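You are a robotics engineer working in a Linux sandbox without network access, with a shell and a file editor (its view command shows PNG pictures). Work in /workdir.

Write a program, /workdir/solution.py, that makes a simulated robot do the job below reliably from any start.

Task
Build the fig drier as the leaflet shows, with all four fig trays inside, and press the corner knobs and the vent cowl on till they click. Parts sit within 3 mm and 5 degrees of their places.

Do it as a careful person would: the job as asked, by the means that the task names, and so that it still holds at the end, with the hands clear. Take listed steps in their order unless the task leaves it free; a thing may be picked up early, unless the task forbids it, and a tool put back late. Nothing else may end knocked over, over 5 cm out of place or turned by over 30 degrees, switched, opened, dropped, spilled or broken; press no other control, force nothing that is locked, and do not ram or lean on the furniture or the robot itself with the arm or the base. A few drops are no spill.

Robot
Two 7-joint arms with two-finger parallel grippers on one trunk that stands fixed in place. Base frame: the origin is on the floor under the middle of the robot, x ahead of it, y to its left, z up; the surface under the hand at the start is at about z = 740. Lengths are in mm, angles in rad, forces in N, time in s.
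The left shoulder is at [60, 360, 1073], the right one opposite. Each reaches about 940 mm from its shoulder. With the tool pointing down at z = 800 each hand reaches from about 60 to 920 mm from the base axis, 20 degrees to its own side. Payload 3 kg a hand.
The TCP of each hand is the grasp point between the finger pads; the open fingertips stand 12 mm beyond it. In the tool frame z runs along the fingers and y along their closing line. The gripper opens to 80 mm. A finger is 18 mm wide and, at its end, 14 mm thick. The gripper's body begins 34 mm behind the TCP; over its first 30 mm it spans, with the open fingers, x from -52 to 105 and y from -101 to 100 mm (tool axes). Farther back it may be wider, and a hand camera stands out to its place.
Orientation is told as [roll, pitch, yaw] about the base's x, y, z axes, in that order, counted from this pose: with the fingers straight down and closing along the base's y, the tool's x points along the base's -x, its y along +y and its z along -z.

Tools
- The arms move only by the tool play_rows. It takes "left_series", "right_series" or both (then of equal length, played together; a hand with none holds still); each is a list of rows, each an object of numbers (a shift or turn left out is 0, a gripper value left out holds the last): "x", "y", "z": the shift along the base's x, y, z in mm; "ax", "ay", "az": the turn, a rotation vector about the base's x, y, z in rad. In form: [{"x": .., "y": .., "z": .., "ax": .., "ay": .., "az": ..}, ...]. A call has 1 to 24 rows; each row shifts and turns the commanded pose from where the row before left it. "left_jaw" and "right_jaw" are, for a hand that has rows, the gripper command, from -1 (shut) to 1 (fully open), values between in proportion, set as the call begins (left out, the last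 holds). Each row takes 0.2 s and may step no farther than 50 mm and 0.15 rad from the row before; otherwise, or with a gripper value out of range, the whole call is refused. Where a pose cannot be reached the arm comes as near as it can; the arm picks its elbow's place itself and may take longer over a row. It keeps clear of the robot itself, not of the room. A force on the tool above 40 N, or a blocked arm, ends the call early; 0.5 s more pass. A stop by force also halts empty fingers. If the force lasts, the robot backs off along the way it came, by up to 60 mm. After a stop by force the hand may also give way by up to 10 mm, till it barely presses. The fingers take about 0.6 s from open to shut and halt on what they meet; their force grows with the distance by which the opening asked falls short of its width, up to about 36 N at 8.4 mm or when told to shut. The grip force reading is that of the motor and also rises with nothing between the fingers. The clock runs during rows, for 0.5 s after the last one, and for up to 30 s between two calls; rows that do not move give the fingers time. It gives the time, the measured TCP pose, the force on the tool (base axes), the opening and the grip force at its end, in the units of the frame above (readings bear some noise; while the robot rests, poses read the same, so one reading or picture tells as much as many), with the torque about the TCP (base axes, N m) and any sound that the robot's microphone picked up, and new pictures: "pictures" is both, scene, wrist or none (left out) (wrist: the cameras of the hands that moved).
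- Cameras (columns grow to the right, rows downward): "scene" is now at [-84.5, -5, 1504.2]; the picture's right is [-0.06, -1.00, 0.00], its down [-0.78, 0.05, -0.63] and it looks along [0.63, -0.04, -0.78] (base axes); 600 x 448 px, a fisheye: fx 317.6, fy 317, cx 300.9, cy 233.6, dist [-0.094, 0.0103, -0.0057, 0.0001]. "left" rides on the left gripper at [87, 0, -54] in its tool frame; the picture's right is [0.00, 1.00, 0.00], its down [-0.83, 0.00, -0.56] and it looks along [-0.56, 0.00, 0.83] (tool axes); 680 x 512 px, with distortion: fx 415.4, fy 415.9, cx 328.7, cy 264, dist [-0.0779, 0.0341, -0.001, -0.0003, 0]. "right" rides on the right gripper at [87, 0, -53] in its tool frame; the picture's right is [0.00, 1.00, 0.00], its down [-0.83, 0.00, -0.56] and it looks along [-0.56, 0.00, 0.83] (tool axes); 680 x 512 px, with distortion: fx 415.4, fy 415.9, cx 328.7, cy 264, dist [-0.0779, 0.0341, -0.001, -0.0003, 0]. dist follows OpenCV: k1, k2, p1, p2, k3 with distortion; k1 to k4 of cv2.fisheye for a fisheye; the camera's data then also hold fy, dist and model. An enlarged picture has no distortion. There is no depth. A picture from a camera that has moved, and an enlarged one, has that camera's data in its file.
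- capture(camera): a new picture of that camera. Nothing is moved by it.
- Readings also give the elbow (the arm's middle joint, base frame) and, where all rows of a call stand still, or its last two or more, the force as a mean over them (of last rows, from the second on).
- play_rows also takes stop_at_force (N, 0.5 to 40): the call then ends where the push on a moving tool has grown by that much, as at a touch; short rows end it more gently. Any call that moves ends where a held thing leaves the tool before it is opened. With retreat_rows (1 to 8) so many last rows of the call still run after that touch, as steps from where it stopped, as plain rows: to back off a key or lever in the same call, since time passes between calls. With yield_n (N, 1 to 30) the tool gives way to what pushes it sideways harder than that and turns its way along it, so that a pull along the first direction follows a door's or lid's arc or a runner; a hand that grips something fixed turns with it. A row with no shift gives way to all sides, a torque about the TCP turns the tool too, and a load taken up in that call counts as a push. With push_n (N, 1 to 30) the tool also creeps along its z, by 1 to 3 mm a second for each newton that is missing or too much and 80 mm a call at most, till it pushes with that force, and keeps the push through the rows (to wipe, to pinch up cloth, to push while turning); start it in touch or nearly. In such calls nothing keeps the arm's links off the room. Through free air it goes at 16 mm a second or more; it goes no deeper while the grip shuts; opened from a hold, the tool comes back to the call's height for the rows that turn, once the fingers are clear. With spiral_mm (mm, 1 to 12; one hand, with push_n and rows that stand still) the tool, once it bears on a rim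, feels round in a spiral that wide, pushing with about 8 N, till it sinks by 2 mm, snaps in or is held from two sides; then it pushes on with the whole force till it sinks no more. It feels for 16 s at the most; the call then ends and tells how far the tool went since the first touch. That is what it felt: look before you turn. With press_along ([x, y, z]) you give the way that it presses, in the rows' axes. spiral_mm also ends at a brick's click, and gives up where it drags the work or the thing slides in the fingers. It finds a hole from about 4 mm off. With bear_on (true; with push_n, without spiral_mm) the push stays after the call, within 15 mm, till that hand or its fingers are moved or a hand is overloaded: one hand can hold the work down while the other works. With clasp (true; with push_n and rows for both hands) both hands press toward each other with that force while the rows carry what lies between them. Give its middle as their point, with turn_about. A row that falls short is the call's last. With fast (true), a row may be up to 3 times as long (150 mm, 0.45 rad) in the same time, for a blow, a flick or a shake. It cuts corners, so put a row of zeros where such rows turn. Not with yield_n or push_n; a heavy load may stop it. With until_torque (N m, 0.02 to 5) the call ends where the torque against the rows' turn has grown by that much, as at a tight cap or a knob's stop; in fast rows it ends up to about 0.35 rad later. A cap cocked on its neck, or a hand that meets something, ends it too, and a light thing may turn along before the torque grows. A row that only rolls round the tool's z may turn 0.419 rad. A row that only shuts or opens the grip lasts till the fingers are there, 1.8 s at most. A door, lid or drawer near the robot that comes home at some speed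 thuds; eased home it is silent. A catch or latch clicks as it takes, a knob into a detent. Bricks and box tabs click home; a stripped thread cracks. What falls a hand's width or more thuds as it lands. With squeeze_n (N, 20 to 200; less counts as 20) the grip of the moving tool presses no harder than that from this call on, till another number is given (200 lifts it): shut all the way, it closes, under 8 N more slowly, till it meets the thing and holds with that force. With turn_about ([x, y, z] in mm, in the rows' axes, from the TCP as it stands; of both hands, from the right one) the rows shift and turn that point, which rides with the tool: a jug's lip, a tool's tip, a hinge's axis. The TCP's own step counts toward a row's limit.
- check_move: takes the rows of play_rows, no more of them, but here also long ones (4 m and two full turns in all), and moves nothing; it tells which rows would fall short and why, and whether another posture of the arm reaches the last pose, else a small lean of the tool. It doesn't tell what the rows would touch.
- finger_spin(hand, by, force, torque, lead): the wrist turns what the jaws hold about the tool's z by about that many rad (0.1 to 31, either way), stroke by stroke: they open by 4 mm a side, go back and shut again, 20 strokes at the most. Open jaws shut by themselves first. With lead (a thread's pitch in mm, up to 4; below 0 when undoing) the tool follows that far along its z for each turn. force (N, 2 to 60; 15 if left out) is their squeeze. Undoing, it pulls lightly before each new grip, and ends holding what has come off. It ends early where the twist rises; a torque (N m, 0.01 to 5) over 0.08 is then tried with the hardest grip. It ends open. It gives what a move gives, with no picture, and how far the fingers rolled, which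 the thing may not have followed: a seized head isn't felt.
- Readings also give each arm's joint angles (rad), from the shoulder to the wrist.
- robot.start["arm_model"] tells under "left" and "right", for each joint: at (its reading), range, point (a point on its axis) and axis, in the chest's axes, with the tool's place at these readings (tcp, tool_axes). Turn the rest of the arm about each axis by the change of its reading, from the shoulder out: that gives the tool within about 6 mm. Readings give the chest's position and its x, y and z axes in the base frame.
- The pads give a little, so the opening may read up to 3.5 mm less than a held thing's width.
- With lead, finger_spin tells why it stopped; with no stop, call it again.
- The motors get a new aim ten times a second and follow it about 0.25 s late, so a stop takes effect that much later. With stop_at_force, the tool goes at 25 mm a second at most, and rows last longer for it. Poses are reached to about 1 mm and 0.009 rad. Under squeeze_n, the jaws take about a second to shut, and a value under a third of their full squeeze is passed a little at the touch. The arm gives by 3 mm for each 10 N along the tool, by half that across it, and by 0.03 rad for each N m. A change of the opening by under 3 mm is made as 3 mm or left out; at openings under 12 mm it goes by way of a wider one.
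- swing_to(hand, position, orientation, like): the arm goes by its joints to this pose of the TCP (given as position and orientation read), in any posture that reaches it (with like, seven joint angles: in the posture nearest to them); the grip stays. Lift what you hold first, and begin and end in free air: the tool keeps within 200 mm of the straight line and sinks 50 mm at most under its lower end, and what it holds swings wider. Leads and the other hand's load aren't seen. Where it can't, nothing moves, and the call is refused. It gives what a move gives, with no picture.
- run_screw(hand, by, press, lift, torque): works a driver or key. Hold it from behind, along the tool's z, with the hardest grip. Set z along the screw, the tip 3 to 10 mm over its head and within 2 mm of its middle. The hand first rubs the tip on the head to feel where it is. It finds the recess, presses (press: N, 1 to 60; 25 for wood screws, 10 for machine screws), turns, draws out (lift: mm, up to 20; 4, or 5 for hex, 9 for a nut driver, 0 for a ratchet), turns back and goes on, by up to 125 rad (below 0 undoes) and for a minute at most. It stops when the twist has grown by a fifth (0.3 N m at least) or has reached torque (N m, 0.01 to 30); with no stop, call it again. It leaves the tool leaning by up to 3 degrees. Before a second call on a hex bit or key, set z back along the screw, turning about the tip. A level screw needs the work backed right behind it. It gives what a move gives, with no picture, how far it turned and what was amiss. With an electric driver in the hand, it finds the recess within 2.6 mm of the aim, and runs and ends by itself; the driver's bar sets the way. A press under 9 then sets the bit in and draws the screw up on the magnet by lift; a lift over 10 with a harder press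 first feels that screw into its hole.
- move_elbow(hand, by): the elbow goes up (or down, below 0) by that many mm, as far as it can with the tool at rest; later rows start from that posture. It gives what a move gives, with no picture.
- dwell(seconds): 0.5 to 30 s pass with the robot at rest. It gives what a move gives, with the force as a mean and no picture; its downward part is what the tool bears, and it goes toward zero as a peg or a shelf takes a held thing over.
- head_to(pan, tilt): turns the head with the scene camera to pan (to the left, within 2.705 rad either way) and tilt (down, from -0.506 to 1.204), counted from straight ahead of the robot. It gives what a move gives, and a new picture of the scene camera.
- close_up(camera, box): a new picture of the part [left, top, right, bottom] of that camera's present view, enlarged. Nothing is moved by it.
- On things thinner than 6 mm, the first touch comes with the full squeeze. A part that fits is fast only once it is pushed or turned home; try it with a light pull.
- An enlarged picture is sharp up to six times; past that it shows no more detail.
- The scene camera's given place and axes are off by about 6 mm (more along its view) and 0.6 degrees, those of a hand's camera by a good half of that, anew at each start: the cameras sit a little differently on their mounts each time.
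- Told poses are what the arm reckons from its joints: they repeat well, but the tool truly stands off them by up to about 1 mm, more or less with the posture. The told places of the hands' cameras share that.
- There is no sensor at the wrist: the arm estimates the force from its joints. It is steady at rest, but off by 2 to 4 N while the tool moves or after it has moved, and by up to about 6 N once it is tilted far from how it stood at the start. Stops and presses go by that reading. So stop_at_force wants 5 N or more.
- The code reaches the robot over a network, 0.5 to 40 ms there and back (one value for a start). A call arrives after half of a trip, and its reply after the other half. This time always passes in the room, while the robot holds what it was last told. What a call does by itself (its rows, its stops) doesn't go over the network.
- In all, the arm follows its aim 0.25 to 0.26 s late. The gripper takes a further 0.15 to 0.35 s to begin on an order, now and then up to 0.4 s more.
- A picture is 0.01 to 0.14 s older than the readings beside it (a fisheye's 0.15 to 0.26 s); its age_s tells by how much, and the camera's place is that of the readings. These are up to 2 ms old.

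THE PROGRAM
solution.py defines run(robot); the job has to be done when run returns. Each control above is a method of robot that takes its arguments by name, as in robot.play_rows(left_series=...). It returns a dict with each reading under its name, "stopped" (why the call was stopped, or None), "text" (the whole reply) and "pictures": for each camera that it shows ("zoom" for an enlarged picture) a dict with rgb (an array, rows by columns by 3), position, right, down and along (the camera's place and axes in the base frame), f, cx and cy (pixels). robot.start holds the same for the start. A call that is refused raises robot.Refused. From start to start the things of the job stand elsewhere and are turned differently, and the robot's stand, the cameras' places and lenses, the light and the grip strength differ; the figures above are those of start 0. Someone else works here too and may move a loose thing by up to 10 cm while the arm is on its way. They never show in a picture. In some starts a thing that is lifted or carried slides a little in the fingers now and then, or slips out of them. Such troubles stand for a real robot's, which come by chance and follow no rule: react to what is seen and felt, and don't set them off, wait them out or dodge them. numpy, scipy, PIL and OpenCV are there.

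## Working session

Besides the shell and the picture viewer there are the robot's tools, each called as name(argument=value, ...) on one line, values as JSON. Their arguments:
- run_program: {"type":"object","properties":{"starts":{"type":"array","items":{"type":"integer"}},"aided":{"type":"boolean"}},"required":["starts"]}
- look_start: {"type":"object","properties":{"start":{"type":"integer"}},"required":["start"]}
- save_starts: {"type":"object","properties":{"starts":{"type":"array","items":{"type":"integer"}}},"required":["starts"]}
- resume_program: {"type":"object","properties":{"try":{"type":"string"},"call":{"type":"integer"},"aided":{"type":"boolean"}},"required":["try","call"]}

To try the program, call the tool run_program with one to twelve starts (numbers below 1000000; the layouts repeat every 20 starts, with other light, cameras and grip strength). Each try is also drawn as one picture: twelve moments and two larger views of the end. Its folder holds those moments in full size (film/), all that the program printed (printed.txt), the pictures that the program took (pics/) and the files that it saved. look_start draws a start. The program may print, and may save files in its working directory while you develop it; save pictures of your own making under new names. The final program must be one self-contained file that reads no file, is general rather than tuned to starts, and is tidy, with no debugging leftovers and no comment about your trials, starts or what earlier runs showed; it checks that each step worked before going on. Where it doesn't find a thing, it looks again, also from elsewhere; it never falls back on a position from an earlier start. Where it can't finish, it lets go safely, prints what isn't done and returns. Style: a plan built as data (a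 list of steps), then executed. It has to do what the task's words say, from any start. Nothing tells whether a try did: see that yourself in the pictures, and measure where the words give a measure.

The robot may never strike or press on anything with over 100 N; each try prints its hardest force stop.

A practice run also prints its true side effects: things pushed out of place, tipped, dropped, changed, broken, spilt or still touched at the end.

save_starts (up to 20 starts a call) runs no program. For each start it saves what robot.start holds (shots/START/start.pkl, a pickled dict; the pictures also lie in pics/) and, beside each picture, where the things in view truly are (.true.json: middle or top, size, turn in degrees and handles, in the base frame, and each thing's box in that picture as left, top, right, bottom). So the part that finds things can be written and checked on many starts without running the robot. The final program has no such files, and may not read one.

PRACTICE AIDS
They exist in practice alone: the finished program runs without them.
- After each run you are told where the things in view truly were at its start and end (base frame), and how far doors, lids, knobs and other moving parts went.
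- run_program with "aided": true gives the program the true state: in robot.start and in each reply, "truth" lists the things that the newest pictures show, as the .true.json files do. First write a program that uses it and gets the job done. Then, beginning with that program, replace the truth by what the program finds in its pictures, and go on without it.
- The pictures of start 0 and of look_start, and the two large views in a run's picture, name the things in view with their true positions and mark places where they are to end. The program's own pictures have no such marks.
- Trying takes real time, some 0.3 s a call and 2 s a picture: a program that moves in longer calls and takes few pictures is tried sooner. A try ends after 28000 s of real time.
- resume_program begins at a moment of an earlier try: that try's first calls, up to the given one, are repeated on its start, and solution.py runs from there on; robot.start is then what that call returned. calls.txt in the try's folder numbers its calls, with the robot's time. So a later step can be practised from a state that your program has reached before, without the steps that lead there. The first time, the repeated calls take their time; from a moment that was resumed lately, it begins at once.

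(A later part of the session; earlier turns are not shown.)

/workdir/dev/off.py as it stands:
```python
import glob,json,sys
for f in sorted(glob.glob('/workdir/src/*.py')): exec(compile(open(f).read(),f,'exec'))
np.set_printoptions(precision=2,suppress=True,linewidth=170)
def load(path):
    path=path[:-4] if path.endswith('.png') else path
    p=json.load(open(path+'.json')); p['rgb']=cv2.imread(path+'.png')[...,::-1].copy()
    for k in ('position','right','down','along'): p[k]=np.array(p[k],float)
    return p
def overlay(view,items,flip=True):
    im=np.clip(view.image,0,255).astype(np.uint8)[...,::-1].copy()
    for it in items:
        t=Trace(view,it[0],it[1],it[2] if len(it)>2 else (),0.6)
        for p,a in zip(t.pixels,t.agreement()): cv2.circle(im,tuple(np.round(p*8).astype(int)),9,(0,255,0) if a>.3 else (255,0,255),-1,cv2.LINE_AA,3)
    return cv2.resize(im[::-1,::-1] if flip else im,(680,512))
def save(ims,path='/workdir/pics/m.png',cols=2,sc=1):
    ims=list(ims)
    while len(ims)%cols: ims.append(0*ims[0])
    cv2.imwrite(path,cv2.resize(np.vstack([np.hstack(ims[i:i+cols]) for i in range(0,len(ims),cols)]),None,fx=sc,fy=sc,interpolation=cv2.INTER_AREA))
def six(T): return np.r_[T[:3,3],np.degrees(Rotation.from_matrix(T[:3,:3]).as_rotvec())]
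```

```bash
cd /workdir; cat src/75_handler.py
```

```text
# ---------------------------------------------------------------- taking, passing and putting down


@dataclass(eq=False)
class Hold:
    """A way for an arm to take a part where it lies."""
    arm: Arm
    part: Part
    pose: np.ndarray  # the part's, spun to suit the grip
    grip: Grip

    @cached_property
    def hand(self):
        return self.pose @ self.grip.pose


@lru_cache(maxsize=None)
def landing(kind, grip):
    """A part's pose as it meets the table: upright, or a round one as nearly so as the hand's body allows."""
    if grip.rough is not None:
        return grip.rough
    for lean in sorted(0.08 * np.arange(-40, 41), key=abs) if kind.round else ():
        pose = raised(pitched(lean), -kind.shape.lowest(pitched(lean)))
        if hand_shape(grip.opening).lowest(pose @ grip.pose) > 1.0:
            return pose
    return IDENTITY


class Handler(Scout):
    """Moves the parts about."""

    def __init__(self, robot):
        super().__init__(robot)
        self.misses = []  # hand poses in which the fingers did not get their part
        self.known_area = AREA

    @staticmethod
    def holds(arm, part, place, grips):
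        """The ways in which an arm reaches a part that lies in this place."""
        found = (Hold(arm, part, pose, grip) for pose in part.kind.spun(place) for grip in grips)
        return [hold for hold in found if arm.reaches(hold.hand)]

    def drop_under(self, part, hand):
        """How far the fingertips are from the nearest thing that could bear a part when they press on it."""
        tip = moved(hand, (0, 0, -FINGERTIP))
        return np.linalg.norm(self.obstacles(part) - tip, axis=1).min(initial=tip[2] - self.table_z)

    def cost(self, hold):
        missed = sum((misfit_of(hold.hand, pose) < (10, 0.5)).all() for pose in self.misses)
        behind = moved(hold.hand, [(0, 101, 34), (0, -101, 34), (-105, 0, 36)])[:, 0].max() - AREA[1, 0]
        unsteady = self.drop_under(hold.part, hold.hand) if hold.grip.pinch else 0.0
        return hold.arm.strain(hold.hand) + hold.grip.cost + 150 * missed + 5 * (max(behind, 0.0) + unsteady)

    def rough_holds(self, arm, part):
        """Ways to get hold of a round part just to move it, however it lies and however tight its place."""
        points, middle = part.points(), moved(part.pose, part.kind.middle)
        foot, outward = points[:, 2].min(), arm.easy_yaw(part.pose) + arm.side * ROLL_MIDDLE
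        attitudes = [at(yaw=outward) @ pitched(-lean) @ rolled(sway) @ at(yaw=yaw - outward)
                     for lean in (0.0, 0.1, 0.15, 0.2, 0.25, 0.3) for sway in (0.0, 0.2, -0.2) for yaw in turns(36)]
        attitudes += [at(yaw=yaw) @ pitched(lean) for lean in (0.5, -0.5, 0.7, -0.7) for yaw in turns(36)]
        for attitude, aside in itertools.product(attitudes, (0, 4, -4, 7, -7)):
            hand = at(*middle) @ attitude @ at(x=aside)
            width = np.ptp(points @ hand[:3, 1])
            opening = round(width) + 10
            rise = max(3.0 + abs(aside), foot + 2 - hand_shape(opening).lowest(hand))
            if rise < FINGERTIP - 1 and arm.reaches(hand := backed(hand, rise)):
                grip = Grip(inverse(part.pose) @ hand, width, opening, cost=10 * (width + rise) + 200 * tilt_of(hand),
                            rough=at(*-part.pose[:2, 3], -foot) @ part.pose)
                yield Hold(arm, part, part.pose, grip)

    def all_holds(self, part):
        holds = [hold for arm in self.arms for hold in self.holds(arm, part, part.pose, part.kind.grips)]
        holds += [hold for arm in self.arms if part.kind.round for hold in self.rough_holds(arm, part)]
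        return sorted(holds, key=self.cost)

    def is_clear_hold(self, hold, points, margin):
        return self.is_clear(hold.arm, hold.hand, hold.grip.opening, points, margin)

    def is_open(self, hold, margin=3.0):
        return self.is_clear_hold(hold, self.obstacles(hold.part), margin) and self.can_go((hold.arm, hold.hand))

    def open_holds(self, holds):
        """The first few holds that are open, those ahead that leave the hand room to spare."""
        for margin in (3.0, 1.0):
            found = list(itertools.islice((hold for hold in holds if self.is_open(hold, margin)), 8))
            if found:
                break
        return sorted(found, key=lambda hold: not self.is_open(hold, 7.0))

    def close_on(self, arm, part, grip):
        """From just before a part, looks at it once more, goes in and shuts the fingers on it."""
        if part is not arm.mate.load and not self.sight(arm, part):
            trouble = f"the {part.kind.name} is not where it was"
        else:
            goal = part.pose @ grip.pose
            arm.settle(backed(goal, 26))
            beyond = grip.pinch and (6 if self.drop_under(part, goal) < 12 else 2)
            touched = arm.feel(-goal[:3, 2] * (26 + beyond), 8, stride=2 if grip.pinch else 4)
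            trouble = f"the fingers met something beside the {part.kind.name}"
            if not touched or (inverse(goal) @ arm.pose)[2, 3] < 2 + grip.pinch:
                if touched and grip.pinch:
                    arm.go(backed(arm.pose, -1.5))
                arm.set_jaws(0)
                if abs(arm.opening - grip.width) < (4 if grip.rough is None else 10):
                    arm.load, arm.grip, arm.lie, arm.tries = part, grip, inverse(grip.pose), 0
                    part.holder, part.doubts = None, 0
                    return
                trouble = f"the fingers missed the {part.kind.name}"
                arm.set_jaws(grip.opening)
            self.misses.append(goal)
        arm.go(backed(arm.pose, 45), stride=15)
        part.doubts += 1
        part.lost = part is not arm.mate.load and (part.stray or part.doubts > 1)
        raise Setback(trouble)

    def pick(self, hold):
        """Picks a part up unless it turns out to have been moved; returns whether it did."""
        arm, part = hold.arm, hold.part
        part.pose = hold.pose
        if part.holder or self.is_on_table(part) and not part.stray:
            arm.set_jaws(80)
            if not self.visit(arm, part, yaw_of(hold.hand)) or (misfit_of(part.pose, hold.pose) > (12, 0.15)).any():
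                return False
        arm.set_jaws(hold.grip.opening)
        self.travel(arm, backed(part.pose @ hold.grip.pose, 35))
        self.close_on(arm, part, hold.grip)
        if part.kind is TRAYS and self.building:
            on_base = moved(inverse(self.base.pose), part.points())
            if BASE.gap(on_base) < -10 and on_base[:, 1].mean() > 30:  # it sticks out of the drier
                arm.go(at(*self.base.pose[:3, :3] @ (0, 110 - on_base[:, 1].min(), 3)) @ arm.pose, stride=8)
        arm.lift(30)
        return True

    def put_down(self, arm, pose):
        self.travel(arm, raised(pose, 25) @ inverse(arm.lie))
        self.sight_load(arm)
        arm.settle(raised(pose, 20) @ inverse(arm.lie))
        arm.feel((0, 0, -22), 6, stride=2)
        part = arm.let_go()
        part.lost, part.stray = tilt_of(pose) > 0.1, False
        part.pose = part.pose if part.lost else upright(part.pose, pose[2, 3])
        arm.go(backed(arm.pose, 35), stride=10)

    def free_spots(self, part, keep_off):
        """Places on the table for a part, the nearest first, that keep clear of these poses of the base."""
        kind, (low, high) = part.kind, self.known_area
        others, points = self.standing(part), self.obstacles(part)
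        spots = [at(x, y, self.table_z, yaw) for x in np.arange(low[0], high[0], 15) for y in np.arange(low[1], high[1], 15)
                 for yaw in ((0.0,) if kind.round else (0.0, QUARTER))]
        room = kind.room + 10
        if kind.round and tilt_of(part.pose) > 0.1:  # it may roll, and the hand may have to take it from any side
            low, room = low + (40, 0), 125
        for spot in sorted(spots, key=lambda spot: apart(spot, part.pose)):
            outline = moved(spot, kind.shape.points[::3])
            if ((outline[:, :2] > low) & (outline[:, :2] < high)).all() \
                    and all(BASE.gap(moved(inverse(pose), outline)) > room for pose in keep_off) \
                    and not self.is_taken(kind, spot, others) \
                    and kind.shape.gap(moved(inverse(spot), points)) > (35 if kind.round else 15):
                yield spot

    def landing_at(self, spot, arm, part, grip):
        """A pose at the spot in which the arm can set down a part that it holds by this grip, if there is one."""
        poses = [pose @ landing(part.kind, grip) for pose in part.kind.spun(spot)]
        for pose in sorted(poses, key=lambda pose: arm.strain(pose @ grip.pose)):
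            if arm.reaches(pose @ grip.pose, 15) and self.is_open(Hold(arm, part, pose, grip)):
                return pose
        return None

    def shift(self, part, spots):
        """Sets a part down, as upright as can be, at the first of the spots to which an arm can carry it."""
        holds = self.open_holds(sorted(self.all_holds(part), key=lambda hold: tilt_of(landing(part.kind, hold.grip))
                                       + 4 * (hold.grip.rough is not None)))
        for spot, hold in ((spot, hold) for spot in (spots if holds else ()) for hold in holds):
            pose = self.landing_at(spot, hold.arm, part, hold.grip)
            if pose is not None:
                if self.pick(hold):
                    self.put_down(hold.arm, pose)
                return True
        return False

    def put_back(self, arm):
        """Sets down what the hand holds: in its place in the rack, or on the table."""
        part = arm.load
        if part.kind.marks:
            poses = (self.landing_at(spot, arm, part, arm.grip) for spot in self.free_spots(part, [self.base.pose]))
        else:
            poses = (pose for pose in part.kind.spun(self.all_of(RACKS)[0].pose @ part.seat)
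                     if arm.reaches(pose @ arm.grip.pose, 0))
        flat = at(*arm.held()[:2, 3], self.table_z) @ at(*-arm.held()[:3, 3]) @ arm.held()
        flat = raised(flat, self.headroom([(part.kind.shape, flat)], BERTH) - BERTH)
        self.put_down(arm, next((pose for pose in poses if pose is not None), flat))

    def meetings(self, giver, kind, held, grip):
        """Poses in the air, the best first, in which a part that is held so can be taken by the other hand."""
        hand, ups = hand_shape(80), [held[:3, 2], grip.pose[:3, 2]][::giver.side]
        if abs(ups[0] @ ups[1]) > 0.5 or hand.escape(grip.pose, grip.pose[:3, 2], moved(held, hand.skin), 20):
            return []
        turn = Rotation.align_vectors([(0, 1, 1), (0, -1, 1)], ups)[0].as_rotvec()
        found = []
        for y, yaw in itertools.product((0, 130, -130, 260, -260), (0, 0.35, -0.35)):
            pose = at(620, y, self.table_z + 200, yaw) @ motion([0, 0, 0, *turn]) @ at(*-kind.middle)
            hands = ((giver, held), (giver.mate, grip.pose))
            if all(arm.reaches(pose @ place, 40) for arm, place in hands):
                pose = raised(pose, -200)
                rise = self.headroom([(kind.shape, pose)] + [(hand, pose @ place) for _, place in hands], LOAD_HEIGHT)
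                found.append((rise + sum(arm.strain(pose @ place) for arm, place in hands), raised(pose, rise + 15)))
        return [pose for _, pose in sorted(found, key=lambda entry: entry[0])]

    def hand_over(self, giver, grip, pose):
        """Passes the held part to the other hand, which takes it by this grip."""
        taker, part = giver.mate, giver.load
        self.withdraw(taker, taker.rest)
        self.cross(giver, pose @ inverse(giver.lie))
        taker.set_jaws(80)
        beside = [giver.held() @ grip.pose @ at(0, y, 110) for y in (90, -90)]  # so as not to see it edge on
        self.cross(taker, min(beside, key=lambda pose: pose[:3, 3] @ (giver.pose[:3, 2] + (1, 0, 0))))
        self.sight_load(giver, taker)
        part.pose, part.stray = giver.held(), True
        taker.go(*(backed(part.pose @ grip.pose, distance) for distance in (110, 35)), stride=20)
        taker.set_jaws(grip.opening)
        self.close_on(taker, part, grip)
        giver.let_go()
        giver.go(backed(giver.pose, 110), stride=15)
        self.withdraw(giver, giver.rest)
        self.sight_load(taker)
```

```bash
cd /workdir; cat src/80_builder.py; cat src/90_plan.py
```

```text
# ---------------------------------------------------------------- the job

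NUDGES = [(0.0, 0.0), (0.0, 0.0), (1.3, 0.0), (-1.3, 0.0), (0.0, 1.3), (0.0, -1.3)]
HINDRANCES = {KNOBS: 250, COWLS: 250, TRAYS: 250, ROOFS: 800}  # what it is worth, in mm of way, to leave them be


class Builder(Handler):
    """Builds the drier."""

    def __init__(self, robot):
        super().__init__(robot)
        self.measured = []

    # Getting ready

    def look_round(self):
        self.parts = []
        self.survey(self.head_views(), LARGE)

    def calibrate(self, hand, kind):
        arm = getattr(self, hand)
        part = max(self.find(kind), key=lambda part: arm.slack(part.pose))
        if not self.visit(arm, part):
            raise Setback(f"the {kind.name} is not where it was")
        self.calibrate_hand(arm, part)
        self.measured.append(part)

    def take_stock(self):
        self.table_z = float(np.mean([part.pose[2, 3] for part in self.measured]))
        views = self.calibrate_head(self.head_views(), self.measured)
        self.parts = []
        self.survey(views, LARGE)
        self.overlook(self.right, self.all_of(RACKS)[0])
        self.survey(views, SMALL)
        self.known_area = self.free_area(views)

    # Getting a part into a hand that can bring it to its seat

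    def placings(self, arm, kind, seat, grip, spare=6.0, base=None):
        """The poses on the base, each with its way in, by which the arm can seat a part that it holds by this grip."""
        if not grip.seats or kind is TRAYS and arm is self.right:
            return
        base = self.base.pose if base is None else base
        found = [(pose, entry) for pose in ([seat] if kind is TRAYS else kind.spun(seat)) for entry in kind.entries
                 if all(arm.reaches(base @ pose @ shift @ grip.pose, spare) for shift in (entry[0], entry[-1], kind.last))]
        for pose, entry in sorted(found, key=lambda placing: arm.strain(base @ placing[0] @ placing[1][0] @ grip.pose)):
            if tilt_of(grip.pose) < 0.05 or self.is_clear(arm, base @ pose @ grip.pose, grip.opening, self.obstacles()):
                yield pose, entry

    def best_hold(self, kind, places, seat):
        """The hold, if any, by which one of some parts goes straight from its place to the seat."""
        options = []
        for arm, grip in itertools.product(self.arms, kind.grips):
            for pose, _ in itertools.islice(self.placings(arm, kind, seat, grip), 1):
                strain = arm.strain(self.base.pose @ pose @ grip.pose)
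                options += [(strain + self.cost(hold) + 0.05 * apart(place, self.base.pose), hold)
                            for part, place in places.items() for hold in self.holds(arm, part, place, [grip])]
        return next(iter(self.open_holds([hold for _, hold in sorted(options, key=lambda option: option[0])])), None)

    def routes(self, giver, kind, held, seat, passes):
        """Hand-overs (grip, pose) that bring a part to a hand that can seat it, at once or by a further one."""
        for grip in (grip for grip in kind.grips if not grip.pinch and grip.cost <= 100):
            if any(self.placings(giver.mate, kind, seat, grip)) if passes == 1 else not grip.seats:
                poses = self.meetings(giver, kind, held, grip)
                if poses and (passes == 1 or any(self.routes(giver.mate, kind, grip.pose, seat, 1))):
                    yield from ((grip, pose) for pose in poses[:4])

    def pass_on(self, arm, seat):
        """Hands the held part over toward a hand that can seat it; returns whether there was a way."""
        self.withdraw(arm.mate, arm.mate.rest)
        for passes in (1, 2):
            for grip, pose in self.routes(arm, arm.load.kind, inverse(arm.lie), seat, passes):
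                if self.can_go((arm, pose @ inverse(arm.lie)), (arm.mate, pose @ grip.pose)):
                    self.hand_over(arm, grip, pose)
                    return True
        return False

    def bring_nearer(self, part, seat):
        """Moves a part on toward a pose from which it can go to the seat; returns whether there was a way."""
        kind = part.kind
        if kind.marks:
            return self.shift(part, (spot for spot in self.free_spots(part, [self.base.pose])
                                     if self.best_hold(kind, {part: spot}, seat)))
        for hold in self.all_holds(part):
            if self.is_open(hold) and any(any(self.routes(hold.arm, kind, hold.grip.pose, seat, passes)) for passes in (1, 2)):
                self.pick(hold)
                return True
        return False

    def fetch(self, kind, seat):
        """Picks up a part for the seat or brings one nearer. One that has strayed goes first."""
        for stray in (True, False):
            parts = [part for part in self.find(kind) if part.stray == stray]
            hold = parts and self.best_hold(kind, {part: part.pose for part in parts}, seat)
            if hold:
                self.pick(hold)
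            if hold or any(self.bring_nearer(part, seat) for part in parts):
                return
        for part in self.find(kind):
            part.lost = True  # it may not lie as it seemed to
        raise Setback(f"no {kind.name} can be reached")

    def take(self, kind, seat):
        """Returns an arm that holds a part for this seat."""
        for _ in range(10):
            arm = self.left if self.left.load else self.right
            if not arm.load:
                self.fetch(kind, seat)
            elif any(self.placings(arm, kind, seat, arm.grip, 2)) and not (kind.marks and arm.tries > 1):
                arm.tries += 1
                return arm
            elif kind.marks or not self.pass_on(arm, seat):
                self.put_back(arm)
        raise Setback(f"no {kind.name} could be taken")

    # The base

    def is_workable(self, base, spare):
        """Whether the arms reach all that they have to build on a base in this pose."""
        jobs = [(FRAMES, NEAR_SEAT), (FRAMES, FAR_SEAT), (SCREENS, BACK_SEAT), (SCREENS, FRONT_SEAT),
                (TRAYS, TRAY_SEATS[0]), (TRAYS, TRAY_SEATS[-1]), (ROOFS, ROOF_SEAT)]
        return all(any(any(self.placings(self.left if kind is TRAYS else self.right, kind, seat, grip, spare, base))
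                       for grip in kind.grips[:2]) for kind, seat in jobs)

    def track(self, *stops):
        """The base's poses on its way through these stops."""
        return [at(*(share * (end - start)[:3, 3])) @ start
                for start, end in zip((self.base.pose, *stops), stops) for share in np.linspace(0, 1, 9)]

    def in_the_way(self, stops, spare):
        backs = [inverse(pose) for pose in self.track(*stops)]
        found = []
        for part in self.standing(self.base):
            if part.holder is not self.base and any(apart(part.pose, stop) < 300 for stop in (self.base.pose, *stops)):
                points = moved(part.pose, part.kind.shape.points[::4])
                gaps = [BASE.gap(moved(back, points)) for back in backs]
                if min(gaps) < min(spare, gaps[0] - 1) or gaps[-1] < part.kind.room + spare - 8:
                    found.append(part)
        return found

    def last_chances(self):
        """For each small part that is hemmed in now, the ways to take it once the rack is empty."""
        rack = self.all_of(RACKS)[0].points()
        for part in (*self.all_of(KNOBS), *self.all_of(COWLS)):
            if not any(self.is_open(hold) for arm in self.arms for hold in self.holds(arm, part, part.pose, part.kind.grips)):
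                yield [hold for hold in self.all_holds(part) if self.is_clear_hold(hold, rack, 1.0)]

    def choose_site(self):
        """The stops on the base's way to the handiest place to build at, and the parts that have to make way."""
        base, options = self.base.pose, []
        edge = self.known_area[0, 0] + base[0, 3] - self.base.points()[:, 0].min()
        for x, y in itertools.product(np.arange(edge - 20, 760, 10), base[1, 3] + np.arange(-120, 121, 10)):
            site = at(x, y, base[2, 3], yaw_of(base))
            beyond = sum(self.right.slack(site @ raised(seat, 30)) < 15 for seat in KNOB_SEATS)
            cost = apart(site, base) + 5 * max(0.0, edge - x) + 50 * beyond
            options += [(cost, [site]), (cost + 60, [at(base[0, 3] - x) @ site, site])]
        best, chances = (math.inf, None, []), list(filter(None, self.last_chances()))
        for cost, stops in sorted(options, key=lambda option: option[0]):
            if cost < best[0] and self.is_workable(stops[-1], 22):
                hindrances = self.in_the_way(stops, 12)
                cost += sum(HINDRANCES.get(part.kind, math.inf) for part in hindrances)
                drier = moved(stops[-1], WHOLE_DRIER.skin)
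                if cost < best[0]:
                    cost += sum(400 for holds in chances if not any(self.is_clear_hold(hold, drier, 6.0) for hold in holds))
                    best = min(best, (cost, stops, hindrances), key=lambda option: option[0])
        if best[1] is None:
            raise Setback("there is no room to build the drier")
        return best[1:]

    def is_handy(self, part, place, site):
        """Whether a part in this place can be picked up to be built in, even with the whole drier at the site."""
        points = np.vstack([moved(site, WHOLE_DRIER.skin), self.all_of(RACKS)[0].points()])
        return any(self.is_clear_hold(hold, points, 5.0)
                   for arm in ([self.left] if part.kind is TRAYS else self.arms) for grip in part.kind.grips if grip.seats
                   for hold in self.holds(arm, part, place, [grip]))

    def move_aside(self, part, track):
        return self.shift(part, (spot for spot in self.free_spots(part, track) if self.is_handy(part, spot, track[-1])))

    def make_room(self, track):
        """Moves one of the trays farther out, toward the table's left corners; returns whether there was a way."""
        def remoteness(pose):
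            return pose[1, 3] + abs(pose[0, 3] - self.known_area[:, 0].mean())

        for tray in sorted(self.find(TRAYS), key=lambda tray: -remoteness(tray.pose)):
            spots = [spot for spot in self.free_spots(tray, track) if remoteness(spot) > remoteness(tray.pose) + 25]
            if self.shift(tray, (spot for spot in sorted(spots, key=remoteness, reverse=True)
                                 if self.is_handy(tray, spot, track[-1]))):
                return True
        return False

    def gather(self, *stops):
        """Brings out, while they can be reached, the parts that the drier would hide at the end of these stops."""
        self.empty_hands()
        track = self.track(*stops) or [self.base.pose]
        for part in (*self.find(TRAYS), *self.find(KNOBS), *self.find(COWLS)):
            for _ in range(2):
                if self.is_handy(part, part.pose, track[-1]) or part.lost or not self.move_aside(part, track):
                    break

    def clear_site(self, landmark=None):
        """Looks at the base, or at a part on it, and moves away what is in its way; returns the stops on that way."""
        self.empty_hands()
        for _ in range(10):
            base, = self.find(BASES)
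            if self.visit(self.nearer_arm(base), landmark or base):
                stops, hindrances = self.choose_site()
                if not hindrances:
                    self.gather(*stops)
                    self.building = True
                    return stops
                track = self.track(*stops)
                if not (any(self.move_aside(part, track) for part in hindrances) or self.make_room(track)):
                    raise Setback(f"there is no room for the {hindrances[0].kind.name}")
        raise Setback("the way for the base cannot be cleared")

    def draw_base(self, frame, stop):
        """Takes hold of a side frame that is pegged into the base and slides the base to the stop by it."""
        way = (stop - self.base.pose)[:3, 3]
        heading = unit(way)
        holds = [hold for hold in self.all_holds(frame) if hold.grip.seats and hold.arm.reaches(at(*way) @ hold.hand)]
        holds.sort(key=lambda hold: self.cost(hold) + 10 * hold.hand[:3, 3] @ heading)
        hold = next(filter(self.is_open, holds), None)  # at its trailing end, or else it would tip out of the holes
        if hold is None:
            raise Setback("the base cannot be reached")
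        arm = hold.arm
        arm.set_jaws(hold.grip.opening)
        self.travel(arm, backed(hold.hand, 35))
        self.close_on(arm, frame, hold.grip)
        start = arm.pose
        braced = start @ rolled(0.14 * np.cross(heading, UP) @ start[:3, 0])  # this keeps the frame upright
        try:
            arm.move(at(*way / 4) @ braced, at(*way) @ braced, stride=5, stop_at_force=15)
            arm.go(at(*(arm.pose - start)[:3, 3]) @ start)
            arm.let_go()
        finally:
            self.put_at(self.base, at(*(arm.pose - start)[:2, 3]) @ self.base.pose)
        arm.lift(35)
        self.overlook(arm, self.base)
        frame.pose = self.base.pose @ frame.seat
        self.measure(arm, frame)

    def site_base(self, seat):
        """Draws the base, by the side frame in this seat, to where the arms reach all of the drier."""
        for count in range(6):
            frame = self.build_in(FRAMES, seat, Builder.stand_in)
            stops = self.clear_site(frame)
            if apart(stops[-1], self.base.pose) < (30 if count else 5) and self.is_workable(self.base.pose, 12) \
                    and not self.in_the_way([self.base.pose], 4):
                return
            self.draw_base(frame, stops[0])
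        raise Setback("the base is not within reach")

    # Putting a part in

    def line_up(self, arm, seat):
        """Brings the held part before its seat and measures both; returns its pose on the base and its way in."""
        kind = arm.load.kind
        for _ in range(5):
            pose, entry = next(self.placings(arm, kind, seat, arm.grip, 2), (None, None))
            if pose is None:
                raise Setback(f"the {kind.name} cannot be brought to its place")
            start = pose @ at(*entry[0][:3, 3]) @ kind.hover
            goal = self.base.pose @ start @ inverse(arm.lie)
            self.travel(arm, goal if apart(arm.pose, goal) < 30 else self.overhead(arm, goal))
            offset = (self.measure(arm, arm.load) - start)[:3, 3]
            if np.linalg.norm(offset[:2]) < 8 and offset[2] < 40:
                return pose, entry
        raise Setback(f"the {kind.name} cannot be lined up")

    def engage(self, arm, seat):
        """Brings the held part some way into its seat; returns the pose on the base that it is to have."""
        for nudge in NUDGES:
            pose, entry = self.line_up(arm, seat)
            way = [self.base.pose @ at(*nudge) @ pose @ shift @ inverse(arm.lie) for shift in entry]
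            arm.settle(way[0], arm.lie[:3, 3])
            arm.move(*way[1:], start=way[0], stride=3.0 if arm.load.kind is TRAYS else 1.5, stop_at_force=10)
            error = step_of(inverse(pose @ entry[-1]) @ self.measure(arm, arm.load))
            if np.linalg.norm(error[:2]) < 4 and error[2] < 2.5 and np.linalg.norm(error[3:5]) < 0.04:
                return pose
            back = self.shift_to(arm, pose @ entry[0] @ at(y=22)) if arm.load.kind is TRAYS else (0, 0, 15)
            arm.go(at(*back) @ arm.pose, stride=8)
            self.locate(arm.mate, self.base)
        raise Setback(f"the {arm.load.kind.name} does not go in")

    def shift_to(self, arm, pose):
        """The shift that takes the held part to a pose on the base."""
        return (self.base.pose @ pose - arm.held())[:3, 3]

    def stand_in(self, arm, seat):
        """Lowers a side frame, a screen or the roof into its seat and lets go."""
        part, pose = arm.load, self.engage(arm, seat)
        for _ in range(4):
            if part.kind is SCREENS:
                arm.settle(raised(self.base.pose @ pose, -self.shift_to(arm, pose)[2]) @ inverse(arm.lie))
            above_trays = self.base.pose[2, 3] + TRAY_SEATS[-1][2, 3] + TRAY_HEIGHT + FINGERTIP + 3
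            depth = self.shift_to(arm, pose)[2] - 1.0
            if seat is FRONT_SEAT:
                depth = max(depth, above_trays - arm.pose[2, 3])
            if not arm.feel((0, 0, depth), 10, stride=4):
                break
            self.measure(arm, part)
            if self.lacks(part, seat) < 5:
                break
        else:
            arm.go(self.overhead(arm, arm.pose), stride=10)
            raise Setback(f"the {part.kind.name} jams")
        arm.let_go().pose = self.base.pose @ pose
        arm.lift(30)
        self.measure(arm, part)

    def slide_in(self, arm, seat):
        """Slides a tray in on its runners as far as the hand goes and lets go."""
        self.engage(arm, seat)
        if arm.feel(self.shift_to(arm, raised(seat @ TRAYS.last, 4)), 8, stride=5):
            if np.linalg.norm(self.shift_to(arm, seat @ TRAYS.last)) > 8:
                arm.go(at(*self.shift_to(arm, seat @ TRAYS.entries[0][0] @ at(y=22))) @ arm.pose, stride=10)
                raise Setback("the tray catches on the frames")
        arm.feel((0, 0, self.shift_to(arm, seat)[2]), 6, stride=1.5)
        part = arm.let_go()
        part.pose = self.base.pose @ seat @ at(y=(inverse(self.base.pose) @ part.pose)[1, 3])
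        arm.lift(18)
        arm.go(self.behind_tray(seat, self.lacks(part, seat) + 8, 18), stride=20)

    def set_on(self, arm, seat):
        """Sets a knob on its peg or the cowl in its collar and lets go."""
        arm.clicked = False
        pose = self.engage(arm, seat)
        for force in (6, 14):
            arm.feel((0, 0, self.shift_to(arm, pose)[2] + 1.0), force, stride=1.5)
            if force > 6:
                self.measure(arm, arm.load)
            if self.shift_to(arm, pose)[2] > -5.5:
                break
        else:  # it would fall off
            arm.lift(20)
            self.put_back(arm)
            raise Setback("it sticks on the way in")
        part = arm.let_go()
        part.pose, part.clicked = self.base.pose @ raised(pose, 2), arm.clicked
        arm.go(backed(arm.pose, 30), stride=10)

    # Bringing it home

    def seating(self, part, seat):
        """Of the poses on the base in which a part fills the seat, the one nearest to its own."""
        return min(part.kind.spun(seat), key=lambda pose: misfit_of(self.base.pose @ pose, part.pose)[1])

    def lacks(self, part, seat):
        """How far a part still has to go into the seat; without end if it is not on its way in."""
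        kind, on_base, pose = part.kind, inverse(self.base.pose) @ part.pose, self.seating(part, seat)
        x, y, z = moved(on_base, kind.top) - moved(pose, kind.top)
        across, along, most = (z, y, 60) if kind is TRAYS else (y, z, 12)
        straight = tilt_of(on_base) < 0.15 if kind.round else misfit_of(on_base, pose)[1] < 0.08
        return along if straight and math.hypot(x, across) < 4 and -4 < along < most else math.inf

    def behind_tray(self, seat, distance, height=0.0):
        """The left hand's pose with the back of an open finger at a tray that stands out this far."""
        poses = [self.base.pose @ seat @ at(0, distance + TRAY_DEPTH / 2 + FINGER_BACK, TRAY_HEIGHT + height, yaw)
                 for yaw in (0, math.pi)]
        return min(poses, key=lambda pose: abs(self.left.roll(pose)))

    def push_tray(self, part, seat):
        """Pushes a tray that lies on its runners to the middle, the last few millimetres by sight."""
        arm, out, inward = self.left, self.lacks(part, seat), -self.base.pose[:3, 1]
        self.travel(arm, self.behind_tray(seat, out + 8, 18))
        arm.set_jaws(80)
        arm.settle(self.behind_tray(seat, out + 6))
        stride = out + 2.5
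        for _ in range(4):
            arm.feel(stride * inward, 8, stride=4)
            reached = (self.behind_tray(seat, 0) - arm.pose)[:3, 3] @ inward
            part.pose = self.base.pose @ seat @ at(y=min(reached, out))
            self.measure(arm, part)
            out = self.lacks(part, seat)
            stride = out + 0.5
            if not 0.4 < out < 10:
                break
        back = at(*(-5 * inward)) @ arm.pose
        arm.go(back, raised(back, 60), stride=15)

    def press_on(self, part):
        """Presses the shut fingertips on the top of a part: firmly where it is to click."""
        top, points = moved(part.pose, part.kind.top), self.obstacles(part)
        options = [(arm, at(*top, yaw_of(arm.pose) + turn) @ pitched(lean) @ at(-7 * np.sign(lean), 0, FINGERTIP + 4))
                   for arm in self.arms for turn in turns(12) for lean in (0, 0.15, -0.15, 0.3, -0.3)]
        for arm, pose in sorted(options, key=lambda option: 200 * tilt_of(option[1])
                                + misfit_of(option[1], option[0].pose) @ (1, 50)):
            if arm.reaches(raised(pose, 15), 3) and self.is_clear(arm, pose, 0, points):
                break
        else:
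            raise Setback(f"the {part.kind.name} cannot be reached")
        self.travel(arm, raised(pose, 12))
        arm.set_jaws(0)
        arm.settle(raised(pose, 6))
        arm.feel((0, 0, -25), 6, stride=2)
        arm.lift(arm.press(28 if part.kind.round else 8) + 25)
        part.clicked = part.kind.round and arm.clicked
        if not part.clicked:
            arm.set_jaws(80)
            self.measure(arm, part)

    def build_in(self, kind, seat, put_in):
        """Puts a part in its seat, unless it is there already, brings it home and returns it."""
        self.find(kind)
        part = next((part for part in self.standing() if part.kind is kind and not part.doubts
                     and self.lacks(part, seat) < math.inf), None)
        if part is None:
            arm = self.take(kind, seat)
            part = arm.load
            put_in(self, arm, seat)
        for count in range(4):
            lack = self.lacks(part, seat)
            if part.clicked or ((count > 1 and lack < 0.8) if kind.round else lack < 1.7):
                part.holder, part.seat = self.base, self.seating(part, seat)
                part.pose = self.base.pose @ part.seat
                return part
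            if lack == math.inf:
                break
            self.push_tray(part, seat) if kind is TRAYS else self.press_on(part)
        part.stray, part.doubts, part.lost = True, 1, bool(kind.marks)
        raise Setback(f"the {kind.name} does not sit in its place")

    def empty_hands(self):
        for arm in self.arms:
            if arm.load:
                self.put_back(arm)

    def finish(self):
        self.empty_hands()
        self.park()


# ---------------------------------------------------------------- the plan

TRIES = 10
CLEAR_AWAY = ("take the hands clear", Builder.finish)
PLAN = [
    ("find the parts", Builder.look_round),
    ("calibrate the right hand's camera", Builder.calibrate, "right", ROOFS),
    ("calibrate the left hand's camera", Builder.calibrate, "left", TRAYS),
    ("take stock of the parts", Builder.take_stock),
    ("clear a place to build at", Builder.clear_site),
    ("peg the nearer side frame into the base", Builder.build_in, FRAMES, NEAR_SEAT, Builder.stand_in),
    ("draw the base within reach", Builder.site_base, NEAR_SEAT),
    ("peg the other side frame into the base", Builder.build_in, FRAMES, FAR_SEAT, Builder.stand_in),
    ("bring out the parts that the drier would hide", Builder.gather),
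    ("slide the back screen down", Builder.build_in, SCREENS, BACK_SEAT, Builder.stand_in),
    *((f"slide fig tray {number} in", Builder.build_in, TRAYS, seat, Builder.slide_in)
      for number, seat in enumerate(TRAY_SEATS, 1)),
    ("slide the front screen down", Builder.build_in, SCREENS, FRONT_SEAT, Builder.stand_in),
    ("set the roof on the pegs", Builder.build_in, ROOFS, ROOF_SEAT, Builder.stand_in),
    *((f"press corner knob {number} on till it clicks", Builder.build_in, KNOBS, seat, Builder.set_on)
      for number, seat in enumerate(KNOB_SEATS, 1)),
    ("press the vent cowl on till it clicks", Builder.build_in, COWLS, COWL_SEAT, Builder.set_on),
    CLEAR_AWAY,
]


def carry_out(builder, name, action, *arguments):
    """Tries a step a few times; returns whether it was done."""
    for _ in range(TRIES):
        try:
            action(builder, *arguments)
            return True
        except (Setback, builder.robot.Refused) as trouble:
            print(f"{name}: {trouble}")
    return False


def run(robot):
    builder = Builder(robot)
    for number, step in enumerate(PLAN):
        if not carry_out(builder, *step):
            carry_out(builder, *CLEAR_AWAY)
            print("Not done: " + "; ".join(name for name, *_ in PLAN[number:]))
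            return
    print("The fig drier is built.")
```

```bash
cd /workdir; cat dev/rp.py; cat dev/sub.py; cat dev/mk.sh; cat dev/hd.py; ls runs | tail -20; du -sh runs; df -h . | tail -1
```

```text
# replay of saved measurements: entries(run) -> list of dicts; replay(e) runs Scout.measure on the saved pictures
exec(open('/workdir/dev/hd.py').read())
import re
def entries(run):
    d=glob.glob('/workdir/runs/'+run+'*')[0]; f=open(d+'/measures.pkl','rb'); out=[]
    files=sorted(glob.glob(d+'/pics/*.png'),key=lambda f:int(f.split('/')[-1].split('_')[0])); num={}; n=0
    for l in open(d+'/calls.txt'):
        w=l.split()
        if w and w[0].isdigit() and ('close_up' in l or 'head_to' in l): n+=1; num[int(w[0])]=files[2+n] if 2+n<len(files) else None
    tags={int(l.split()[0]):l.split()[2:4] for l in open(d+'/log.txt') if ' adj ' in l}
    while True:
        try: e=pickle.load(f)
        except EOFError: return out
        e['files']=[num.get(e['calls']+1+i) for i in range(len(e['shots']))]; e['tag']=tags.get(e['calls']+len(e['shots']),['','']); e['run']=run; out.append(e)
class Rb:
    def __init__(s,files): s.f=list(files)
    def close_up(s,**k): return {'pictures':{'zoom':load(s.f.pop(0))}}
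def opened(e): return thawed(e['state'],Rb(e['files']))
Scout.measure=_measure
def sub(p,*pairs):
    p='/workdir/'+p;s=open(p).read()
    for a,b in pairs:
        assert s.count(a)==1,(p,a,s.count(a))
        s=s.replace(a,b)
    open(p,'w').write(s)
def between(p,a,b,new):
    p='/workdir/'+p;s=open(p).read();assert s.count(a)==1,(a,s.count(a));i=s.index(a);j=s.index(b,i) if b else len(s)
    open(p,'w').write(s[:i]+new+s[j:])
#!/bin/bash
# usage: [DROPS="dict(frame=.5,screen=.5,tray=.2,roof=.3,knob=.3,cowl=.5,most=4,rows=(2,30))"] [SEED=n] mk.sh [stop step] [state file]   |  mk.sh final
cd /workdir
if [ "$1" = final ]; then cat src/*.py > solution.py; else
( cat src/*.py dev/trace.py; echo "STOP, DROPS, SEED = ${1:-99}, ${DROPS:-None}, ${SEED:-0}"; if [ -n "$2" ]; then echo "RESUME = '/workdir/$2'"; else echo "RESUME = None"; fi ) > solution.py; fi
python3 -m py_compile solution.py && rm -rf __pycache__
exec(open('/workdir/dev/off.py').read())
import os,time;os.chdir('/tmp');exec(open('/workdir/dev/trace.py').read())
fit,adjust=_fit0,_adjust
def pk(path):
    d=pickle.load(open(glob.glob('/workdir/runs/'+path+'*')[0],'rb'));d['b'],d['part']=thawed(d['state']);d['views']=unpack(d['views']);return d
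def picno(run,call):
    n=0
    for l in open(glob.glob('/workdir/runs/'+run+'*')[0]+'/calls.txt'):
        w=l.split()
        if w and w[0].isdigit() and int(w[0])<=call and ('close_up' in l or 'head_to' in l): n+=1
    return n
def state(run,n): return thawed(open(glob.glob('/workdir/runs/'+run+'*')[0]+f'/state{n:02d}.pkl','rb').read())[0]
def shot(run,call,arm): return View(load(sorted(glob.glob(glob.glob('/workdir/runs/'+run+'*')[0]+'/pics/*.png'),key=lambda f:int(f.split('/')[-1].split('_')[0]))[2+picno(run,call)]),arm.mount_error)
036_start32
037_start24
037_start25
037_start31
037_start32
037_start33
037_start34
037_start35
037_start36
037_start37
037_start38
037_start39
038_start105
038_start109
038_start112
038_start117
038_start32
038_start34
039_start112
040_start112
7.7G	runs
/dev/vda        252G  9.2G   72G  12% /
```

```bash
cd /workdir; ls dev; cat dev/trace.py 2>/dev/null | head -220
```

```text
base0.py
c1.py
cal.pkl
cw.py
e1.py
exp.py
f1.py
hd.py
hv.py
k1.py
kin.py
km.py
layouts.py
lc.sh
lg.sh
m1.py
m2.py
m3.py
map.py
meas.py
mk.sh
mont.py
mt.py
mx.sh
n1.py
n2.py
n3.py
names.py
o1.py
o2.py
o3.py
off.py
r1.py
r2.py
r3.py
r4.py
rp.py
sub.py
sum.sh
table.py
trace.py
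x_pinch.py


# ======================= development tracer (never part of the final program)
import pickle, os, sys, traceback, time as _time
np.set_printoptions(precision=2, suppress=True, linewidth=200)
_L = open('log.txt', 'w')
_S = dict(calls=0, pics=0, truth={}, last=None, builder=None)
def log(*a):
    print(_S['calls'], *a, file=_L); _L.flush()
def six(T):
    s = step_of(T); return np.r_[s[:3], np.degrees(s[3:])]
def who(n=2, k=2):
    f = sys._getframe(n); out = []
    while f and len(out) < k:
        if f.f_code.co_name not in ('play', 'move', 'call', '<lambda>', 'wrapped_', '<listcomp>', 'fit', '_fit', '<genexpr>', 'go', 'lift'): out.append(f.f_code.co_name)
        f = f.f_back
    return '<'.join(out)
class Spy:
    def __init__(s, r): s.r = r; s.start = r.start; s.Refused = r.Refused
    def __getattr__(s, name):
        def call(**k):
            r = getattr(s.r, name)(**k); _S['calls'] += 1
            if r.get('truth'): _S['last'] = r['truth']
            if name != 'play_rows' and r.get('heard'): log(name, 'HEARD', r['heard'])
            if name in ('move_elbow', 'swing_to'): log(name, k['hand'][0], f"t{r['clock']}", r[k['hand'] + '_position'], r[k['hand'] + '_elbow'], r[k['hand'] + '_joint angles'], r['stopped'] or '')
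            if name == 'check_move' and 'fall short' in r['text']: log('check', list(k)[0][0], r['text'][:400].replace('\n', ' | '))
            if name == 'close_up': _S.setdefault('shots', []).append({k: v for k, v in r['pictures']['zoom'].items() if k != 'rgb'})
            if name == 'play_rows':
                h = 'left' if 'left_series' in k else 'right'; rows = k[h + '_series']
                d = np.array([sum(q.get(c, 0) for q in rows) for c in 'xyz'])
                extra = [l for l in r['text'].split('\n') if l.split(':')[0] not in r] + ([('HEARD', r['heard'])] if r.get('heard') else [])
                log(who(), h[0], f"t{r['clock']}", len(rows), np.round(d, 1), '->', r[h + '_position'], r[h + '_orientation'], 'F', r[h + '_wrist_force'], 'w', r[h + '_width'], ('STOP ' + ('touch ' + r['stopped'][11:17] if 'as much as was asked' in r['stopped'] else r['stopped'][:200])) if r['stopped'] else '', extra or '')
            return r
        return call
def draw(sights, poses, tag):
    ims = {}
    for (view, shape, blockers), pose in zip(sights, poses):
        im = ims.setdefault(id(view), np.ascontiguousarray(np.asarray(view.picture['rgb'], np.uint8)[..., ::-1])); t = Trace(view, shape, pose, blockers, 0.6)
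        for p, a in zip(t.pixels, t.agreement()): cv2.circle(im, tuple(np.round(p * 8).astype(int)), 7, (0, 255, 0) if a > .3 else (255, 0, 255), -1, cv2.LINE_AA, 3)
    for i, im in enumerate(ims.values()): cv2.imwrite(f"o{_S['calls']:04d}_{tag}{i}.jpg", im[::-1, ::-1] if im.shape[1] == 680 else im, [cv2.IMWRITE_JPEG_QUALITY, 85])
_adjust, _fit0 = adjust, fit
def name_of(shape): return next((k for k, v in globals().items() if v is shape and k.isupper()), 'DRIER')
def near_truth(shape, pose):
    n = {'BASE': 'drier base', 'DRIER': 'drier base', 'ROOF': 'drier roof', 'TRAY': 'fig tray', 'KNOB': 'corner knob', 'COWL': 'vent cowl', 'FRAME': 'side frame', 'SCREEN': 'fly screen'}.get(name_of(shape))
    T = [t for t in _S['last'] or [] if t['name'] == n]
    if not T: return ''
    c = moved(pose, (6.5, 0, 0)) if n == 'side frame' else pose[:3, 3]
    t = min(T, key=lambda t: np.linalg.norm(c - (*t['centre'][:2], t['foot_top_z'][0])))
    return f"true {t['centre'][:2]} z{t['foot_top_z'][0]} yaw{t['yaw']} tilt{t['tilt']}"
def _fit(views, shape, guess, spread, blockers=(), reaches=COARSE, starts=(None,)):
    pose, q = _fit0(views, shape, guess, spread, blockers, reaches, starts)
    w = who(1, 2)
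    if _S.get('fits') is not None: _S['fits'].append((pose, q))
    elif 'enter' not in w and 'locate' not in w and 'scan' not in w:
        log('  fit', w, name_of(shape), f'q={q:.2f}', fmt(six(pose)), 'd', fmt(six(inverse(guess) @ pose)), near_truth(shape, pose))
        if len(views) == 1 and 'calibrate' not in w: draw([(views[0], shape, blockers)], [pose], name_of(shape))
    return pose, q
fmt = lambda v: '[' + ' '.join(f'{x:.1f}' for x in v) + ']'
def report(w, sights, place, u, tr, n=1):
    k = 1 if len(sights) > 1 else 0; P = place(u); U = u.reshape(-1, 6) * [1, 1, 1, 57.3, 57.3, 57.3]
    log('  adj', w, name_of(sights[k][1]), f'n{n} q', ' '.join(f'{agreement_of([t]):.2f}' for t in tr), *map(fmt, U[:2]), 'at', fmt(six(P[k])), *(['rel', fmt(six(inverse(P[0]) @ P[1]))] if k else []), near_truth(sights[k][1], P[k]))
    draw(sights, P, 'm_' + name_of(sights[k][1]))
def adjust_(sights, place, spread, reaches=COARSE, start=None):
    u, tr = _adjust(sights, place, spread, reaches, start)
    w = sys._getframe(1).f_code.co_name
    if w == 'attempt':
        P = place(u); _S.setdefault('attempts', []).append((sights, lambda u, P=P: P, u, tr))
    elif w not in ('fit', '<listcomp>'): report(who(2, 1), sights, place, u, tr)
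    return u, tr
fit, adjust = _fit, adjust_
_KINDS = {k.name: k for k in (*LARGE, *SMALL, FRAMES, SCREENS)}
_GRIPS = {id(g): (k.name, i) for k in _KINDS.values() for i, g in enumerate(k.grips)}
import io
class Pk(pickle.Pickler):
    def persistent_id(s, x):
        if isinstance(x, Kind): return ('kind', x.name)
        if isinstance(x, Grip) and id(x) in _GRIPS: return ('grip', *_GRIPS[id(x)])
        if isinstance(x, Spy): return ('robot',)
        if isinstance(x, View): return ('view', {**x.picture, 'rgb': None})
        if isinstance(x, dict) and 'pictures' in x: return ('reply', {k: v for k, v in x.items() if k != 'pictures'})
        if isinstance(x, type) and x.__name__ in ('Part', 'Arm', 'Builder', 'Grip'): return ('cls', x.__name__)
class Un(pickle.Unpickler):
    def persistent_load(s, p):
        if p[0] == 'kind': return _KINDS[p[1]]
        if p[0] == 'grip': return _KINDS[p[1]].grips[p[2]]
        if p[0] == 'robot': return s.robot
        if p[0] == 'view': return View({**p[1], 'rgb': np.zeros((512, 680, 3), np.uint8)})
        return p[1] if p[0] == 'reply' else globals()[p[1]]
def frozen(x):
    f = io.BytesIO(); Pk(f).dump(x); return f.getvalue()
def thawed(data, robot=None):
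    u = Un(io.BytesIO(data)); u.robot = robot; return u.load()
def dump(b, number, name=None): open(name or f'state{number:02d}.pkl', 'wb').write(frozen((b, number, _S['calls'])))
_measure = Scout.measure
def measure(self, arm, part):
    st = dict(state=frozen((self, arm, part)), calls=_S['calls']); _S['shots'] = st['shots'] = []
    _S['attempts'] = A = []; out = None; w = who(2, 1)
    try:
        out = _measure(self, arm, part); return out
    finally:
        if A:
            key = (lambda a: -agreement_of(a[3][1::2])) if out is None else (lambda a: np.abs(inverse(a[1](0)[0]) @ a[1](0)[1] - out).sum())
            report(w, *min(A, key=key), n=len(A))
        st['truth'] = _S['last']; pickle.dump(st, open('measures.pkl', 'ab')); _S['shots'] = []
Scout.measure = measure
def pack(views): return [dict(pic={**v.picture, 'rgb': cv2.imencode('.png', np.asarray(v.picture['rgb'], np.uint8))[1]}, err=inverse(v.told) @ v.pose, hands=[(s.boxes, p) for s, p in v.hands]) for v in views]
def unpack(L): return [View({**d['pic'], 'rgb': cv2.imdecode(d['pic']['rgb'], 1)}, d['err'], [(Shape(meshes=s), p) for s, p in d['hands']]) for d in L]
_around, _inspect, _recover = Scout.views_around, Scout.inspect, Scout.recover
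def views_around(self, point, radius):
    c = _S['calls']; views = _S['views'] = _around(self, point, radius); f = sys._getframe(1)
    pickle.dump(dict(state=frozen((self, f.f_locals['part'])), views=pack(views), point=point, guess=f.f_locals.get('guess'), truth=_S['last']), open(f"{'hunt' if radius > 250 else 'insp'}{_S['calls']:04d}.pkl", 'wb'))
    log('  views', f.f_code.co_name, len(views), 'from call', c, fmt(point)); return views
def inspect(self, part, guesses):
    _S['fits'] = F = []; t = _time.time(); ok = _inspect(self, part, guesses); _S['fits'] = None
    F.sort(key=lambda r: -r[1]); k = part.kind
    log('!!! inspect', k.name, ok, 'q', fmt([100 * r[1] for r in F[:4]]), 'mid', fmt(moved(F[0][0], k.middle)), 'tilt %.0f' % np.degrees(tilt_of(part.pose if ok else F[0][0])), near_truth(k.shape, at(*moved(F[0][0], k.middle))), f'{_time.time() - t:.0f}s')
    draw([(v, k.shape, self.blockers(part, F[0][0])) for v in _S['views']], [F[0][0]] * 9, 'insp')
    return ok
def recover(self, part):
    dump(self, _S['step'], f"lost{_S['calls']:04d}.pkl"); _recover(self, part); dump(self, _S['step'], f"found{_S['calls']:04d}.pkl")
Scout.views_around, Scout.inspect, Scout.recover = views_around, inspect, recover
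_close, _play = Handler.close_on, Arm.play
def close_on(self, arm, part, grip):
    log('  grip', arm.name, part.kind.name, _GRIPS.get(id(grip), (0, 'rough'))[1], 'pinch' * grip.pinch, 'tilt %.2f' % tilt_of(part.pose @ grip.pose))
    first = not part.stray; _close(self, arm, part, grip)
    if DROPS and first and _S['rng'].random() < DROPS.get(part.kind.name.split()[1], 0) and _S.setdefault('drops', 0) < DROPS['most']:
        _S['drop'] = int(_S['rng'].integers(*DROPS['rows']))
def play(self, rows, **options):
    n = _S.get('drop')
    if n is None or not self.load: _S['drop'] = n if self.mate.load else None; return _play(self, rows, **options)
    if n >= len(rows) or options: _S['drop'] = max(0, n - len(rows)); return _play(self, rows, **options)
    _S['drop'] = None; _S['drops'] += 1
    if n: _play(self, rows[:n])
    log('!!! harness opens the jaws', self.load.kind.name, fmt(self.held()[:3, 3]))
    self.read(self.robot.play_rows(**{self.name + '_series': rows[n:n + 2], self.name + '_jaw': (self.grip.width + 12) / 40 - 1}))
    self.read(self.robot.dwell(seconds=1.0)); self.load.lost = True
    raise Setback(f"the {self.let_go().kind.name} was dropped by the harness")
Handler.close_on, Arm.play = close_on, play
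def restore(robot, path):
    b, number, _S['calls'] = thawed(open(path, 'rb').read(), robot); return b, number
_locate = Scout.locate
def locate(self, arm, holder):
    old = holder.pose; _S['fits'] = F = []
    try: _locate(self, arm, holder)
    finally: _S['fits'] = None; log('  locate', holder.kind.name, fmt([100 * r[1] for r in F]), fmt(six(holder.pose)), 'd', fmt(six(inverse(old) @ holder.pose)))
Scout.locate = locate
_print = print
def print(*a, **k):
    _print(*a, **k)
    if 'file' not in k: log('!!!', *a)
def run(robot):
    robot = Spy(robot); t0 = _time.time()
    _S['rng'] = np.random.default_rng(int(np.asarray(robot.start['pictures']['left']['rgb']).sum() if 'left' in robot.start.get('pictures', {}) else 0) + SEED)
    builder, first = restore(robot, RESUME) if RESUME else (Builder(robot), 0)
    try:
        for number, step in list(enumerate(PLAN))[first:]:
            _S['step'] = number; dump(builder, number); log('=====', number, step[0], f'{_time.time() - t0:.0f}s')
            if number >= STOP: break
            ok = carry_out(builder, *step)
            if number in (0, 3):
                for p in builder.parts: log('   part', p.kind.name, six(p.pose)[[0, 1, 2, 5]], near_truth(p.kind.shape, p.pose))
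                log('   mounts', six(builder.left.mount_error), six(builder.right.mount_error), six(builder.head_error))
            if not ok:
                print('FAILED at', number, step[0]); break
        else: print('built')
    except Exception:
        print(traceback.format_exc()[-900:])
```

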